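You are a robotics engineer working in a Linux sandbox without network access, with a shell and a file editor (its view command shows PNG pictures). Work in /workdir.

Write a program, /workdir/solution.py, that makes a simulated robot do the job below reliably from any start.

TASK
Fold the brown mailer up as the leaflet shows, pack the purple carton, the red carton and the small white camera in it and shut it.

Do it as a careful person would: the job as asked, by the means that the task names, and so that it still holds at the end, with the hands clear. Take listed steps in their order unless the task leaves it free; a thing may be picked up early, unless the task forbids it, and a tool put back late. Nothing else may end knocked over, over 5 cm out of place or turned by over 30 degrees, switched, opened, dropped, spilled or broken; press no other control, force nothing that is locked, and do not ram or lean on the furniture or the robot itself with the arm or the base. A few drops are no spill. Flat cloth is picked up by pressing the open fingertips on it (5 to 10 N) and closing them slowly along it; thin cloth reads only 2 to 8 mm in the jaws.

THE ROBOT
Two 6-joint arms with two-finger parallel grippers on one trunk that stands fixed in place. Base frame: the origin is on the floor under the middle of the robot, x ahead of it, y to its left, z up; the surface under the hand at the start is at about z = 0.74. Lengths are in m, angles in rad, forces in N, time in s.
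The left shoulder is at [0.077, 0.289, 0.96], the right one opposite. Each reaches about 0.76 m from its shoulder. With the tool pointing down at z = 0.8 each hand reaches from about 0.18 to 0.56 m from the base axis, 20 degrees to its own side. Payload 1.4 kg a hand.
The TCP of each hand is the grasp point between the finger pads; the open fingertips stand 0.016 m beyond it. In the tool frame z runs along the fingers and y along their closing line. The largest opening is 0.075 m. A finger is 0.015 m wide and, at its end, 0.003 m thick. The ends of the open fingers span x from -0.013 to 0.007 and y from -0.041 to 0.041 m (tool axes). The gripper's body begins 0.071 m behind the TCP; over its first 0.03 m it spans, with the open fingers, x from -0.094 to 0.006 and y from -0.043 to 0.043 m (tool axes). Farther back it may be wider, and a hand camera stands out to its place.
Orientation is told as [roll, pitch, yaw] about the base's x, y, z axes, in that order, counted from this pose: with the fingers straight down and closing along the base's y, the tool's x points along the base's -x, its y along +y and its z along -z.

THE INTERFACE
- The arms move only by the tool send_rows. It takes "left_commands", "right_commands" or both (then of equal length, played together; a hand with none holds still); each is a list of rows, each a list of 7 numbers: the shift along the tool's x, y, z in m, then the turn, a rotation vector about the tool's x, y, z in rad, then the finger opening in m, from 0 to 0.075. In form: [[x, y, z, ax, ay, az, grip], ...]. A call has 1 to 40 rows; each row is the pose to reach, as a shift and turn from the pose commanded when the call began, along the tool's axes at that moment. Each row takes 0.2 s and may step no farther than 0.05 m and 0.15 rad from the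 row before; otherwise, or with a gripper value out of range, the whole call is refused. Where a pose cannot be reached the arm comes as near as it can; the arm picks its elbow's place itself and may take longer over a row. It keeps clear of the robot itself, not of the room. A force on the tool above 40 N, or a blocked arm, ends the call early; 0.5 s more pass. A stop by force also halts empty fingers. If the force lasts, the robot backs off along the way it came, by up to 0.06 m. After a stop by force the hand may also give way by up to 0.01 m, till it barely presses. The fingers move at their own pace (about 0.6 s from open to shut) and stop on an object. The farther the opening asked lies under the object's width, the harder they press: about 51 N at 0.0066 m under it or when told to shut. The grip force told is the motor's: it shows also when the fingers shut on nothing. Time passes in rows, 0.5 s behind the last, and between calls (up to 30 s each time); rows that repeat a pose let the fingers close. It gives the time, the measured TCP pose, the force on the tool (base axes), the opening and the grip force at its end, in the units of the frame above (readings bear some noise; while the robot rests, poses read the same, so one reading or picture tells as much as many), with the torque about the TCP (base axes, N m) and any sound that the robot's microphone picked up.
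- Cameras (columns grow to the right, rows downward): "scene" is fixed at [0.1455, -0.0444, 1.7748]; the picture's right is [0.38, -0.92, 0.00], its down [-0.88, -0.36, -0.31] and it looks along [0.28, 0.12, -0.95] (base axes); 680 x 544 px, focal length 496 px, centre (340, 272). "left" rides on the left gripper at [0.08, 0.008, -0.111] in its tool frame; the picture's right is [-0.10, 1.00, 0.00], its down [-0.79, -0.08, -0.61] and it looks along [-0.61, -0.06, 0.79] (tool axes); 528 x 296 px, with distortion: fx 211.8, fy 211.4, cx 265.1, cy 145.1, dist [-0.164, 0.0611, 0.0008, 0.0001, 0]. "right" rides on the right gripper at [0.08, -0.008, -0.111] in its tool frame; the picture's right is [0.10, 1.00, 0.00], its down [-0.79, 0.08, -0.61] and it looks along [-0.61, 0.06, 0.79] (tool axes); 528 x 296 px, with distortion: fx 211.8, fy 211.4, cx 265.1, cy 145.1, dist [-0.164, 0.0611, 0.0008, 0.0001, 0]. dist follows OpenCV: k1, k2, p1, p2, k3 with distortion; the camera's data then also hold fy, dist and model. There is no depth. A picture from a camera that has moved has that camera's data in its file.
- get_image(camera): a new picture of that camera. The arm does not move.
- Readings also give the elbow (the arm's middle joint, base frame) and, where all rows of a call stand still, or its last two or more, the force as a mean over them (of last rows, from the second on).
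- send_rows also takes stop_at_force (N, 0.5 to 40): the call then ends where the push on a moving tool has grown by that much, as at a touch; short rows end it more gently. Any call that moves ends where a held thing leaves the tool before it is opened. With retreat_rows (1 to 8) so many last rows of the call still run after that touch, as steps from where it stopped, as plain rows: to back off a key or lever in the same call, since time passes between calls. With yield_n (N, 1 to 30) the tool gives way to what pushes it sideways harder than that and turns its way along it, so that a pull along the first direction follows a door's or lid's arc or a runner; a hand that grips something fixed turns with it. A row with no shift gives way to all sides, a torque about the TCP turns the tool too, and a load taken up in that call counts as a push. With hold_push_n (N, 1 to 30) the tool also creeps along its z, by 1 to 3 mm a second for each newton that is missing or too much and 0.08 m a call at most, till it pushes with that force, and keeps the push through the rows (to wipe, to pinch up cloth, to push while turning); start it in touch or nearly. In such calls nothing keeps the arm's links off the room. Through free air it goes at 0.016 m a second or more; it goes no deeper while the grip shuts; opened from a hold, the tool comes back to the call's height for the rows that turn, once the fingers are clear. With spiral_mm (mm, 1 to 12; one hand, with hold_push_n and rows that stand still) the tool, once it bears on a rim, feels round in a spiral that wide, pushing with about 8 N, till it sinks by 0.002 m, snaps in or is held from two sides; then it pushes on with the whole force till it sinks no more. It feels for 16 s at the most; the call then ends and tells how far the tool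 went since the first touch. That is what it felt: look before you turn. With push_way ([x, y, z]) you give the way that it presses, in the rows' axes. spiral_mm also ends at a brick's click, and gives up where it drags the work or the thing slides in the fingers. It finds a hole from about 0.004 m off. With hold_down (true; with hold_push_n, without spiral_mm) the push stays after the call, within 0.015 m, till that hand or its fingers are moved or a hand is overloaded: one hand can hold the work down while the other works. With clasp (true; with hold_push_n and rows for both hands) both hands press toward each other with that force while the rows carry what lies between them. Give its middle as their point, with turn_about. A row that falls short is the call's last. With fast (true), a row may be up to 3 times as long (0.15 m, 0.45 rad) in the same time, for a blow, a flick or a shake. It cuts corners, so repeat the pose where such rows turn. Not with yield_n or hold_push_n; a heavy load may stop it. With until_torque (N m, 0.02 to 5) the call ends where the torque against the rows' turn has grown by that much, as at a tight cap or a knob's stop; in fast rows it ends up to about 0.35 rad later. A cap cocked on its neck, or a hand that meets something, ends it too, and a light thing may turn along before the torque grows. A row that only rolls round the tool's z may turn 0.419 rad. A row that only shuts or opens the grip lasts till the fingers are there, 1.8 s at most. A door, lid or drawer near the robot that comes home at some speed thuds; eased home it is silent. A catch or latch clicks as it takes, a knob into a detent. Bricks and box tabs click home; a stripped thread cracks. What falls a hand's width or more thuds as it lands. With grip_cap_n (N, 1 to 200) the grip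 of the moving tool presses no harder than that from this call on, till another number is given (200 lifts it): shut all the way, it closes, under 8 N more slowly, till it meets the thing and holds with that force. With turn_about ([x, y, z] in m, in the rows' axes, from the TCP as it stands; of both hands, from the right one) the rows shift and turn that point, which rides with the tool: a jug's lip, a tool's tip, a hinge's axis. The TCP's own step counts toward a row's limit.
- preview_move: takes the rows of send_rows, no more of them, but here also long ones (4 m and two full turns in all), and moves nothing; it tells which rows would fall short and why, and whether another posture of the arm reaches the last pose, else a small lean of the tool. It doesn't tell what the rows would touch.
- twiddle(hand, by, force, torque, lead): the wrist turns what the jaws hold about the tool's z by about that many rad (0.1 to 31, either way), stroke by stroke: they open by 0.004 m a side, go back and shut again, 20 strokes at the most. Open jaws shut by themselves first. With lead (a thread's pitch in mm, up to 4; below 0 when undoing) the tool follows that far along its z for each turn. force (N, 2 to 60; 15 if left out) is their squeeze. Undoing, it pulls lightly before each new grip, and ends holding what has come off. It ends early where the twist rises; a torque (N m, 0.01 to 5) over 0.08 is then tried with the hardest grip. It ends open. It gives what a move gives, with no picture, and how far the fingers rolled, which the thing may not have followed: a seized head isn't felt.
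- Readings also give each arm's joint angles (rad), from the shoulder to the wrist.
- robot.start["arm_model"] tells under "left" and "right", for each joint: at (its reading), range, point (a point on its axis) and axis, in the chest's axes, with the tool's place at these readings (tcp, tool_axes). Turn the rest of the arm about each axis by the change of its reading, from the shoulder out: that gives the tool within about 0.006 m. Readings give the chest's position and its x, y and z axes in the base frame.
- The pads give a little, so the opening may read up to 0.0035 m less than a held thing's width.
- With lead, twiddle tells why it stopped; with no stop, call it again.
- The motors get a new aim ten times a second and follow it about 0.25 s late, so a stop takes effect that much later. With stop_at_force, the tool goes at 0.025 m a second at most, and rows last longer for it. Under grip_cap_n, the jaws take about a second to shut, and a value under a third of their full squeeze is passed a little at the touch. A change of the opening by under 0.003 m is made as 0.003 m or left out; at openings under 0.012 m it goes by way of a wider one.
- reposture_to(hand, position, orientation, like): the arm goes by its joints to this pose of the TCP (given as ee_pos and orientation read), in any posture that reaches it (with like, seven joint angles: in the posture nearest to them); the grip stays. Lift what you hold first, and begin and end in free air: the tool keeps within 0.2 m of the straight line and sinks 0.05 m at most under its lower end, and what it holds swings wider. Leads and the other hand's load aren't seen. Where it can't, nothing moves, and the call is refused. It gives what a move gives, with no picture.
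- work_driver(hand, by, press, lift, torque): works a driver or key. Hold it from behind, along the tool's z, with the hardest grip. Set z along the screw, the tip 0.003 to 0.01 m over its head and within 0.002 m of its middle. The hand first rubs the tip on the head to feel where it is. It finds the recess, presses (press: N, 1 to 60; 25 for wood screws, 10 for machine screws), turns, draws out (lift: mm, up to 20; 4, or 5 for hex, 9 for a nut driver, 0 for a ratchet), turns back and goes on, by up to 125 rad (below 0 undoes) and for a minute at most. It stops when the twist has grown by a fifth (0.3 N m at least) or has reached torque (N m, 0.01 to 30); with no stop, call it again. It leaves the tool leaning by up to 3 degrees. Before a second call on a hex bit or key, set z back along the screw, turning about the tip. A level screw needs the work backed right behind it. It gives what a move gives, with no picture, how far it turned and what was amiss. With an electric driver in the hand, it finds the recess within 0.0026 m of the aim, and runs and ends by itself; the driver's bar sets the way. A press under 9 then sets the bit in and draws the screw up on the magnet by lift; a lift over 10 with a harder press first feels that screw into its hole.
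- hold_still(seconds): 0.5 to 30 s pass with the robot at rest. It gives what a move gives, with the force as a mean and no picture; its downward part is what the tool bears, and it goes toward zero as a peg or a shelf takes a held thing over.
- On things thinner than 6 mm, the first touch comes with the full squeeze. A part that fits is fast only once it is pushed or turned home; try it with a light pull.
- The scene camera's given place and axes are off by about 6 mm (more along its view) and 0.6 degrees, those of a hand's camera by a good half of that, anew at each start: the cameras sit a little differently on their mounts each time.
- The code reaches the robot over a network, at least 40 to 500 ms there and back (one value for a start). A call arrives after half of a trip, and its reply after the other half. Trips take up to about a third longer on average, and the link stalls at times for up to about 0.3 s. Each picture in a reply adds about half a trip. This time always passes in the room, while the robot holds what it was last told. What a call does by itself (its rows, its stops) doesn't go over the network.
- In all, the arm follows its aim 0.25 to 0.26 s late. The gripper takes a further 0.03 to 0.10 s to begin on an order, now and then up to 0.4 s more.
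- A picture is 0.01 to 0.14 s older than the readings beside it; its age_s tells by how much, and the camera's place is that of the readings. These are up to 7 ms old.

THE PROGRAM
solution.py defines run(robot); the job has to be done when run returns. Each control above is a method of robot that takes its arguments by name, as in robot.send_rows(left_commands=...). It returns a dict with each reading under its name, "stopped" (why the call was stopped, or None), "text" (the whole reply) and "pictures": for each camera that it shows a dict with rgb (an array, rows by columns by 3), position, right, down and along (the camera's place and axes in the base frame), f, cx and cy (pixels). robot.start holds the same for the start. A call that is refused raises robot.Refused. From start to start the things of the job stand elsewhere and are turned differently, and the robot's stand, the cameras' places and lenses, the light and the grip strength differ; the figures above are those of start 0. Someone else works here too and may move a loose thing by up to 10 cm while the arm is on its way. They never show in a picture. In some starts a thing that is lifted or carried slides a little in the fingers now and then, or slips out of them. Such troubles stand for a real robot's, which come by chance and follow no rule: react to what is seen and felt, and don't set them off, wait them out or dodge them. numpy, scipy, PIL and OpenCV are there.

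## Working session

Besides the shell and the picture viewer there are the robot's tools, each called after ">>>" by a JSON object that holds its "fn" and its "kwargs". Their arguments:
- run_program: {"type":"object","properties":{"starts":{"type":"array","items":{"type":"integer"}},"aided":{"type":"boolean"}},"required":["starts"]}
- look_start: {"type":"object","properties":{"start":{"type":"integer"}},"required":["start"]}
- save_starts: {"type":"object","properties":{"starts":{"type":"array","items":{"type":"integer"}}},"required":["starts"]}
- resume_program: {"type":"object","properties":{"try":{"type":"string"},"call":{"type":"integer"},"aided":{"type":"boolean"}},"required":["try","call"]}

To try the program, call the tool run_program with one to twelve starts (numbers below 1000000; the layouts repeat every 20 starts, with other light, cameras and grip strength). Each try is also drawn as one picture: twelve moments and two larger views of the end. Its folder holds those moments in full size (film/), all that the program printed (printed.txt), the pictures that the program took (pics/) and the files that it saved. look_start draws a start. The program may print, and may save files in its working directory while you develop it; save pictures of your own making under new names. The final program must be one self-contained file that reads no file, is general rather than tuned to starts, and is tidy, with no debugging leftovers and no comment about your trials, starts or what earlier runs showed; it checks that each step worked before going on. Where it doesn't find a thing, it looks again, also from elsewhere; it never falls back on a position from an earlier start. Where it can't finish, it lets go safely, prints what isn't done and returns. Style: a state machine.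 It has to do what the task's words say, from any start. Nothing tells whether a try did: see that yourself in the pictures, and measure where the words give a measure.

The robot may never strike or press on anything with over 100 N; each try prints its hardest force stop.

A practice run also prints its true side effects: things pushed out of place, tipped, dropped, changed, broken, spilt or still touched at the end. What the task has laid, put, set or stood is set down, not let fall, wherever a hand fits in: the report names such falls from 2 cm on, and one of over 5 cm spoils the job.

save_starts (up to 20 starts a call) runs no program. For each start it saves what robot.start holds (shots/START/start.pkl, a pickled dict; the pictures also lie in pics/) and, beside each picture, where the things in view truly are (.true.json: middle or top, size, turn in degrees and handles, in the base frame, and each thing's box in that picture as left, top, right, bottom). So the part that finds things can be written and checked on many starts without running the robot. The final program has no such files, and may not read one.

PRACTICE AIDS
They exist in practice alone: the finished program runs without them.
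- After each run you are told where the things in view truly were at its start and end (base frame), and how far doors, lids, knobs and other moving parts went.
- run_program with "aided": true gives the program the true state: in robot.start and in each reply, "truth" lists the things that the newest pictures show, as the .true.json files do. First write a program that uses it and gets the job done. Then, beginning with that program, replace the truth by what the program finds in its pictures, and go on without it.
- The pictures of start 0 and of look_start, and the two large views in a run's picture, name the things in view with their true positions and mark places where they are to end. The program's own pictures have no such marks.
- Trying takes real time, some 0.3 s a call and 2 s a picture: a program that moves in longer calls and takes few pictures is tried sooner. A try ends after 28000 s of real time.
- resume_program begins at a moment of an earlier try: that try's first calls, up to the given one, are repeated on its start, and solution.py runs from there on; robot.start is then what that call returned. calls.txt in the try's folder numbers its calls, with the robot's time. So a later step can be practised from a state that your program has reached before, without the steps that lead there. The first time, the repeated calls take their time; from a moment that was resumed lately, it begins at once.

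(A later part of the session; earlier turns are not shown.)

View /workdir/tmp/a.png

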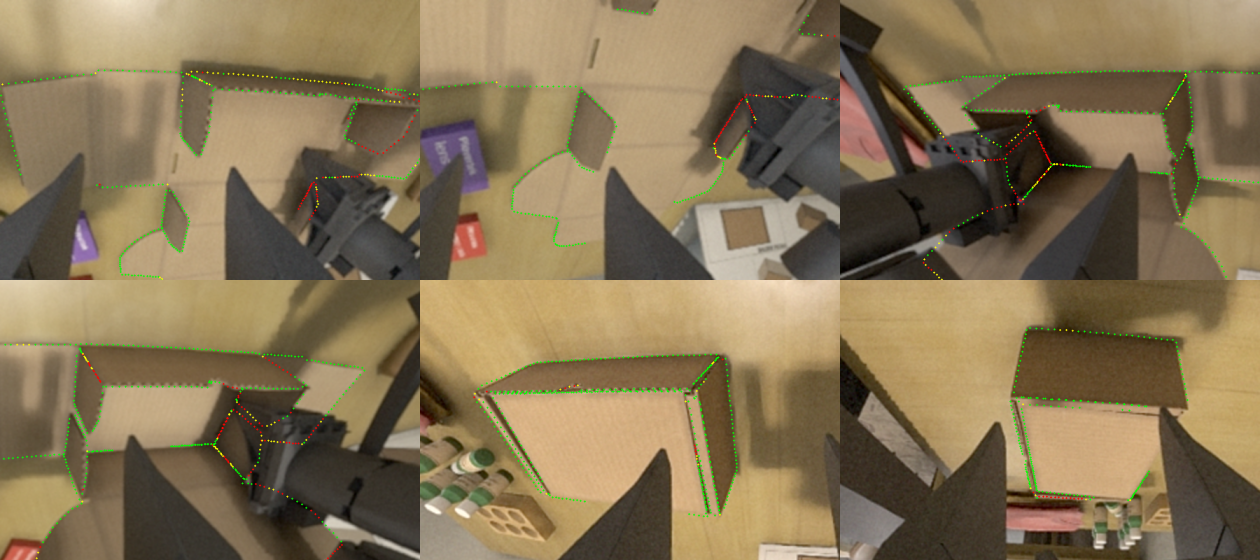

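```bash
cd /workdir && ls && ls src dev && wc -l src/*
```

```text
__pycache__
dev
keep
pics
runs
shots
solution.py
src
start0
tmp
dev:
dbg.py
e1.py
e10.py
e11.py
e12.py
e13.py
e14.py
e15.py
e16.py
e17.py
e18.py
e19.py
e2.py
e20.py
e21.py
e22.py
e23.py
e24.py
e25.py
e26.py
e27.py
e28.py
e29.py
e3.py
e30.py
e31.py
e32.py
e33.py
e34.py
e35.py
e4.py
e5.py
e6.py
e7.py
e8.py
e9.py
ed.py
f.sh
fitflat.py
g.sh
go.py
grasps.py
l.sh
layouts.py
lib0.py
lib1.py
lk.py
mailer.py
mk.sh
mont.py
q.sh
r1.py
r2.py
r3.py
r4.py
rep.py
s.sh
sag.py
st.py
top.py
vd.py
vis.py

src:
a_base.py
b_arms.py
c_model.py
d_calib.py
d_fit.py
e_cell.py
f_steps.py
g_pack.py
h_lid.py
i_job.py
  118 src/a_base.py
  217 src/b_arms.py
   57 src/c_model.py
  255 src/d_calib.py
  136 src/d_fit.py
   97 src/e_cell.py
  350 src/f_steps.py
  141 src/g_pack.py
  111 src/h_lid.py
  259 src/i_job.py
 1741 total
```

```bash
cd /workdir && cat src/a_base.py src/b_arms.py src/c_model.py
```

```text
import re
from collections import Counter
from itertools import product
from typing import NamedTuple, Sequence

import cv2
import numpy as np
from scipy.ndimage import map_coordinates
from scipy.optimize import least_squares
from scipy.spatial.transform import Rotation

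DEG = np.pi / 180
MM = 0.001
TABLE = 0.74
SIDES = {"left": 1, "right": -1}
DOWN = np.diag([-1.0, 1.0, -1.0])       # tool axes with the fingers straight down
JOINTS = [0, 1, 3, 4, 5, 6]             # the readings list a dummy joint at index 2


class Trouble(Exception):
    """A step did not work out."""


class Slipped(Trouble):
    """What a hand carried has left its fingers."""


# ---------------------------------------------------------------- geometry

def rot(vector):
    return cv2.Rodrigues(np.asarray(vector, float))[0]


def rotvec(matrix):
    return Rotation.from_matrix(matrix).as_rotvec()


def rot_z(angle):
    return rot([0, 0, angle])


def unit(vector):
    vector = np.asarray(vector, float)
    return vector / np.linalg.norm(vector)


def pose(position=(0, 0, 0), axes=np.eye(3)):
    matrix = np.eye(4)
    matrix[:3, :3], matrix[:3, 3] = axes, position
    return matrix


def nudge(six):
    """The pose made of a shift and a rotation vector."""
    return pose(six[:3], rot(six[3:]))


def gap(a, b):
    """Shift and turn from pose a to pose b, in a's axes."""
    return np.r_[a[:3, :3].T @ (b[:3, 3] - a[:3, 3]), rotvec(a[:3, :3].T @ b[:3, :3])]


def inverse(a):
    return pose(-a[:3, :3].T @ a[:3, 3], a[:3, :3].T)


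def carry(a, points):
    return np.asarray(points, float) @ a[:3, :3].T + a[:3, 3]


def read_pose(reply, side):
    axes = Rotation.from_euler("xyz", reply[side + "_orientation"]).as_matrix() @ DOWN
    return pose(reply[side + "_ee_pos"], axes)


class Chain:
    """Kinematics of one arm."""

    def __init__(self, model, chest):
        self.at = np.array(model["at"])[JOINTS]
        self.range = np.array(model["range"])[JOINTS]
        self.points = np.array(model["point"])[JOINTS] + chest
        self.axes = np.array([unit(model["axis"][j]) for j in JOINTS])
        u, _, v = np.linalg.svd(np.array(model["tool_axes"]).T)
        self.tool = pose(np.array(model["tcp"]) + chest, u @ v)

    def links(self, q):
        frame, frames = np.eye(4), []
        for point, axis, angle in zip(self.points, self.axes, q - self.at):
            turn = rot(axis * angle)
            frame = frame @ pose(point - turn @ point, turn)
            frames.append(frame)
        return np.array(frames)

    def forward(self, q):
        return self.links(q)[-1] @ self.tool

    def jacobian(self, q):
        frames = self.links(q)
        tool = frames[-1] @ self.tool
        axes = np.einsum("nij,nj->ni", frames[:, :3, :3], self.axes)
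        points = np.einsum("nij,nj->ni", frames[:, :3, :3], self.points) + frames[:, :3, 3]
        return tool, np.vstack([np.cross(axes, tool[:3, 3] - points).T, axes.T])

    def solve(self, target, q):
        """Joint angles for a tool pose, found from q on; None if there are none."""
        q = np.array(q, float)
        for _ in range(60):
            tool, jac = self.jacobian(q)
            error = np.r_[target[:3, 3] - tool[:3, 3], tool[:3, :3] @ gap(tool, target)[3:]]
            if np.linalg.norm(error) < 1e-4:
                return q
            step = np.linalg.solve(jac.T @ jac + 1e-5 * np.eye(6), jac.T @ error)
            q += step * min(1, 0.4 / np.abs(step).max())
        return None

    def margin(self, q):
        return np.minimum(q - self.range[:, 0], self.range[:, 1] - q).min()


# ---------------------------------------------------------------- arms

FRICTION = np.array([0.005, 0.014, 0.010, 0.008, 0.008, 0.009])     # a motor trails its command by this
PLAY = np.array([0.0026, 0.0005, 0.0007, 0.0019, 0.0024, 0.0017])   # and the joint its motor by this
STIFFNESS = np.array([80, 80, 80, 10, 10, 10]) / 1.1                # of the joints, in N m per rad
CAMERA_ARM = np.array([*product((72, 102), (-20, 20), (-136, -106)), *product((0, 25, 50), (-12, 12), (-140, -125))]) * MM


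def off_shelf(tool):
    """How far a hand's camera is from the shelf that the arms stand on."""
    x, _, z = carry(tool, CAMERA_ARM).T
    return np.hypot(np.maximum(x - 0.17, 0), np.maximum(z - 0.855, 0)).min()


class Step(NamedTuple):
    """One row of a move."""

    command: np.ndarray
    aim: np.ndarray
    heading: np.ndarray
    grip: float
    push: np.ndarray
    leg: int            # the way point that it leads to


class Hand:
    """One arm, with what is known of the errors in its readings and of its friction."""

    def __init__(self, side, start):
        self.side, self.sign = side, SIDES[side]
        self.chain = Chain(start["arm_model"][side], np.array([0, 0, 0.96]))
        self.offset = np.zeros(6)       # true joint angles less their readings
        self.mount = np.zeros(6)        # error of the camera's given place
        self.heading = np.zeros(6)      # the way each joint last moved
        self.trim = np.zeros(6)         # what is added to the command of joints that have stuck short
        self.grip = 0.075
        self.push = np.zeros(6)         # the force and torque that the tool is told to exert
        self.read(start)
        self.command, self.aim = self.told, self.joints

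    def read(self, reply):
        self.told = read_pose(reply, self.side)
        self.joints = np.array(reply[self.side + "_joint angles"])[JOINTS]
        self.force = np.array(reply[self.side + "_ft_force"])
        self.width = reply[self.side + "_grip_width"]

    def restart(self):
        """The command is now where the hand stands."""
        self.command, self.aim, self.heading, self.push = self.told, self.joints, np.zeros(6), np.zeros(6)

    def bend(self, joints, heading):
        """What play, and the hand's weight on the wrist, add to the motors' angles."""
        frames = self.chain.links(joints)
        weight_at = 0.55 * carry(frames[4], self.chain.points[5]) + 0.45 * carry(frames[5] @ self.chain.tool, [-0.03, 0, -0.1])
        lever = weight_at - carry(frames[3], self.chain.points[3])
        torque = np.cross(lever, [0, 0, -15.0]) @ frames[3, :3, :3] @ self.chain.axes[3]
        return np.array([0, 0, 0, 0.011 * torque, 0, 0]) - PLAY * heading

    def true(self, joints, heading):
        return self.chain.forward(joints + self.bend(joints, heading) + self.offset)

    @property
    def pose(self):
        return self.true(self.joints, self.heading)

    @property
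    def goal(self):
        return self.true(self.aim, self.heading)

    def reaches(self, target):
        q = self.chain.solve(target, self.aim)
        return q is not None and self.chain.margin(q - self.offset) > 0.08 and q[2] > 0.48      # the elbow is not yet straight

    def plan(self, targets):
        """Joint aims and commands for way points; a command leads its aim by the friction and the push."""
        heading, steps = self.heading, []
        before = self.aim + self.bend(self.aim, heading) + self.offset
        for target, opening, push, leg in targets:
            q = self.chain.solve(target, before)
            if q is None or self.chain.margin(q - self.offset) < 0.04:
                raise Trouble(f"the {self.side} hand cannot reach {target[:3, 3].round(3)}")
            heading = np.clip(heading + (q - before) / 0.002, -1, 1)
            aim, before = q - self.offset - self.bend(q, heading), q
            give = self.chain.jacobian(q)[1].T @ push / STIFFNESS
            for share in np.linspace(1, 0, 21):
                command = self.chain.forward(aim + FRICTION * heading + self.trim + share * give)
                if off_shelf(command) > 0.003:
                    break
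            steps.append(Step(command, aim, heading, opening, push, leg))
        return steps


class Arms:
    """Moves the hands along true poses in the base frame."""

    def __init__(self, robot):
        self.robot = robot
        self.hands = {side: Hand(side, robot.start) for side in SIDES}
        self.reply = robot.start
        self.clicks = 0

    def take(self, reply):
        self.reply = reply
        self.clicks += str(reply.get("heard")).count("click")
        for hand in self.hands.values():
            hand.read(reply)
        return reply

    def anchor(self, hand, command=None):
        """Make the commanded pose a known one: the one given, or else where the hand stands."""
        if command is None:
            hand.restart()
        else:
            hand.command = command
        angles = Rotation.from_matrix(hand.command[:3, :3] @ DOWN).as_euler("xyz")
        try:
            self.take(self.robot.reposture_to(hand=hand.side, position=hand.command[:3, 3].tolist(), orientation=angles.tolist(),
                                              like=np.insert(hand.joints, 2, 0).tolist()))
        except self.robot.Refused as e:
            self.log('STOP', 'anchor refused', str(e)[:100])
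            hand.restart()

    @staticmethod
    def rows(paths, speed):
        """For each hand, the true pose, opening, push and way point number of every row."""
        last = {hand: (hand.goal, hand.grip, hand.push) for hand in paths}
        rows = {hand: [] for hand in paths}
        for leg in range(max(len(path) for path in paths.values())):
            ends = {hand: path[min(leg, len(path) - 1)] for hand, path in paths.items()}
            spans = {hand: gap(last[hand][0], ends[hand][0]) for hand in paths}
            count = max(max(np.linalg.norm(span[:3]) / (0.2 * speed), np.linalg.norm(span[3:]) / min(0.13, 1.5 * speed))
                        for span in spans.values())
            count = max(count, *(np.linalg.norm(ends[hand][2] - last[hand][2]) / 4 for hand in paths))
            count = max(1, int(np.ceil(count - 0.02)))
            for hand, span in spans.items():
                (start, opening, push), end = last[hand], ends[hand]
                rows[hand] += [(start @ nudge(span * f), opening + f * (end[1] - opening), push + f * (end[2] - push), leg)
                               for f in np.arange(1, count + 1) / count]
            last = ends
        return rows

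    def move(self, paths, speed=0.2, rest=0, carrying=False, **options):
        """paths: hand -> list of (pose, opening, push). A move that is stopped is taken up again, unless that recurs."""
        bumps = 0
        for _ in range(5):
            pressing = {hand: [(hand.goal, hand.grip, hand.push)] for hand in self.hands.values() if hand.push.any()}
            plans = self.within_limits({hand: hand.plan(rows) for hand, rows in self.rows(paths, speed).items()})
            stopped, leg = self.play({hand: plan + plan[-1:] * rest for hand, plan in plans.items()}, options)
            if not stopped:
                return
            if "left the tool" not in stopped:      # card that gives way in the jaws is taken for a loss
                bumps += 1
            elif carrying:
                raise Slipped("a thing has slipped out of the fingers")
            if bumps > 1:
                break
            paths = {**pressing, **{hand: path[min(leg, len(path) - 1):] for hand, path in paths.items()}}
        raise Trouble(f"a move was {stopped}")

    def play(self, plans, options):
        """Send the rows. Returns why they were stopped, if they were, and on the way to which way point."""
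        for first in range(0, len(next(iter(plans.values()))), 40):
            parts = {hand: plan[first:first + 40] for hand, plan in plans.items()}
            commands = {hand.side + "_commands": [[*gap(hand.command, step.command).tolist(), float(np.clip(step.grip, 0, 0.075))]
                                                  for step in part] for hand, part in parts.items()}
            reply = self.take(self.robot.send_rows(**commands, **options))
            short = next((f"cut short at {reply[key]}" for key in reply if "out of reach" in key), None)
            stopped = reply["stopped"] or short
            row = re.search(r"row (\d+)", stopped or "")
            for hand, part in parts.items():
                done = [Step(hand.command, hand.aim, hand.heading, hand.grip, hand.push, part[0].leg), *part]
                index = min(int(row[1]), len(part)) if row else len(part)
                hand.command, hand.aim, hand.heading, hand.grip, hand.push, _ = done[index - (stopped is short is not None)]
            if reply["stopped"]:
                for hand in self.hands.values():
                    self.anchor(hand)
            elif short:
                for hand in plans:
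                    self.anchor(hand, hand.command)
            if stopped:
                self.log("STOP", stopped[:110])
                return stopped, done[index].leg
        return None, None

    def log(self, *words):
        pass

    def settle(self, hand, target):
        """Bring a hand in free air to a pose, opening and push more closely than the joints' friction lets one move."""
        self.move({hand: [target]}, 0.06)
        for _ in range(3):
            miss = np.linalg.norm(gap(hand.pose, target[0])[:3])
            self.log('settle', round(miss / MM, 1))
            if miss < 0.002:
                break
            short = hand.aim - hand.joints
            hand.aim, hand.trim = hand.joints, np.where(short * hand.heading > 0, hand.trim + short, 0)
            self.move({hand: [target]}, 0.06)
        hand.trim = np.zeros(6)

    def look(self, camera):
        return View(self.robot.get_image(camera=camera)["pictures"][camera], self.hands.get(camera))

    @staticmethod
    def within_limits(plans):
        """Split the rows that step farther than a row may."""
        result = {hand: [] for hand in plans}
        before = {hand: hand.command for hand in plans}
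        for steps in zip(*plans.values()):
            spans = [gap(before[hand], step.command) for hand, step in zip(plans, steps)]
            count = 1 + int(max(max(np.linalg.norm(s[:3]) / 0.049, np.linalg.norm(s[3:]) / 0.148) for s in spans))
            for hand, step, span in zip(plans, steps, spans):
                result[hand] += [step._replace(command=before[hand] @ nudge(span * (i + 1) / count)) for i in range(count)]
                before[hand] = step.command
        return result


# ---------------------------------------------------------------- the mailer

CARD = 2.6      # thickness; the mailer's measures are in mm


def corner(centre, radius, first, last):
    return [(centre[0] + radius * np.cos(a), centre[1] + radius * np.sin(a)) for a in np.radians(np.linspace(first, last, 5))]


def cut_panels():
    """The flat blank: u runs towards the lid, v to the left.

    Each panel has its parent, a point and the axis of its crease, and an outline that starts with the crease.
    """
    panels = {
        "base": (None, (0, 0), (0, 0), [(-61.5, -103.5), (61.5, -103.5), (61.5, 103.5), (-61.5, 103.5)]),
        "front": ("base", (-61.5, 0), (0, 1),
                  [(-61.5, -99.7), (-61.5, 99.7), (-132, 99.7), *corner((-132, 0), 10, 90, -90), (-132, -99.7)]),
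        "back": ("base", (61.5, 0), (0, -1), [(61.5, 99.7), (61.5, -99.7), (132.5, -99.7), (132.5, 99.7)]),
        "lid": ("back", (132.5, 0), (0, -1), [(132.5, 92), (132.5, -92), (252, -92), (252, 92)]),
        "tuck": ("lid", (252, 0), (0, -1),
                 [(252, 88), (252, -88), *corner((297, -68), 20, -90, 0), *corner((297, 68), 20, 0, 90)]),
    }
    for side, sign in SIDES.items():
        for name, parent, crease, outline in [
            ("front ear", "front", 99.7, [(-130.5, 99.7), (-64.5, 99.7), (-64.5, 156), (-116, 156), (-130.5, 130)]),
            ("back ear", "back", 99.7, [(64.5, 99.7), (130.5, 99.7), (130.5, 130), (116, 156), (64.5, 156)]),
            ("outer", "base", 103.5, [(-61.5, 103.5), (61.5, 103.5), (61.5, 174.5), (-61.5, 174.5)]),
            ("top", side + " outer", 174.5, [(-58, 174.5), (58, 174.5), (58, 181.5), (-58, 181.5)]),
            ("inner", side + " top", 181.5, [(-58, 181.5), (58, 181.5), (56, 250), (-56, 250)]),
            ("wing", "lid", 92, [(134, 92), (245, 92), (225, 153), (187, 153), (168, 143), (152, 128), (140, 111)]),
        ]:
            outline = [(u, sign * v) for u, v in outline]
            if sign < 0:
                outline = outline[1::-1] + outline[:1:-1]
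            panels[f"{side} {name}"] = (parent, (0, sign * crease), (sign, 0), outline)
    return {name: (parent, np.array([*point, CARD / 2]) * MM, np.array([*axis, 0.0]), np.array(outline) * MM)
            for name, (parent, point, axis, outline) in panels.items()}


PANELS = cut_panels()


def panel_frames(base, angles):
    """For each panel, the pose that takes it from its place in the flat blank to the base frame."""
    frames = {"base": base}
    for name, (parent, point, axis, _) in PANELS.items():
        if parent:
            turn = rot(axis * angles.get(name, 0.0) * DEG)
            frames[name] = frames[parent] @ pose(point - turn @ point, turn)
    return frames


def on_table(x, y, yaw):
    return pose([x, y, TABLE], rot_z(yaw))
```

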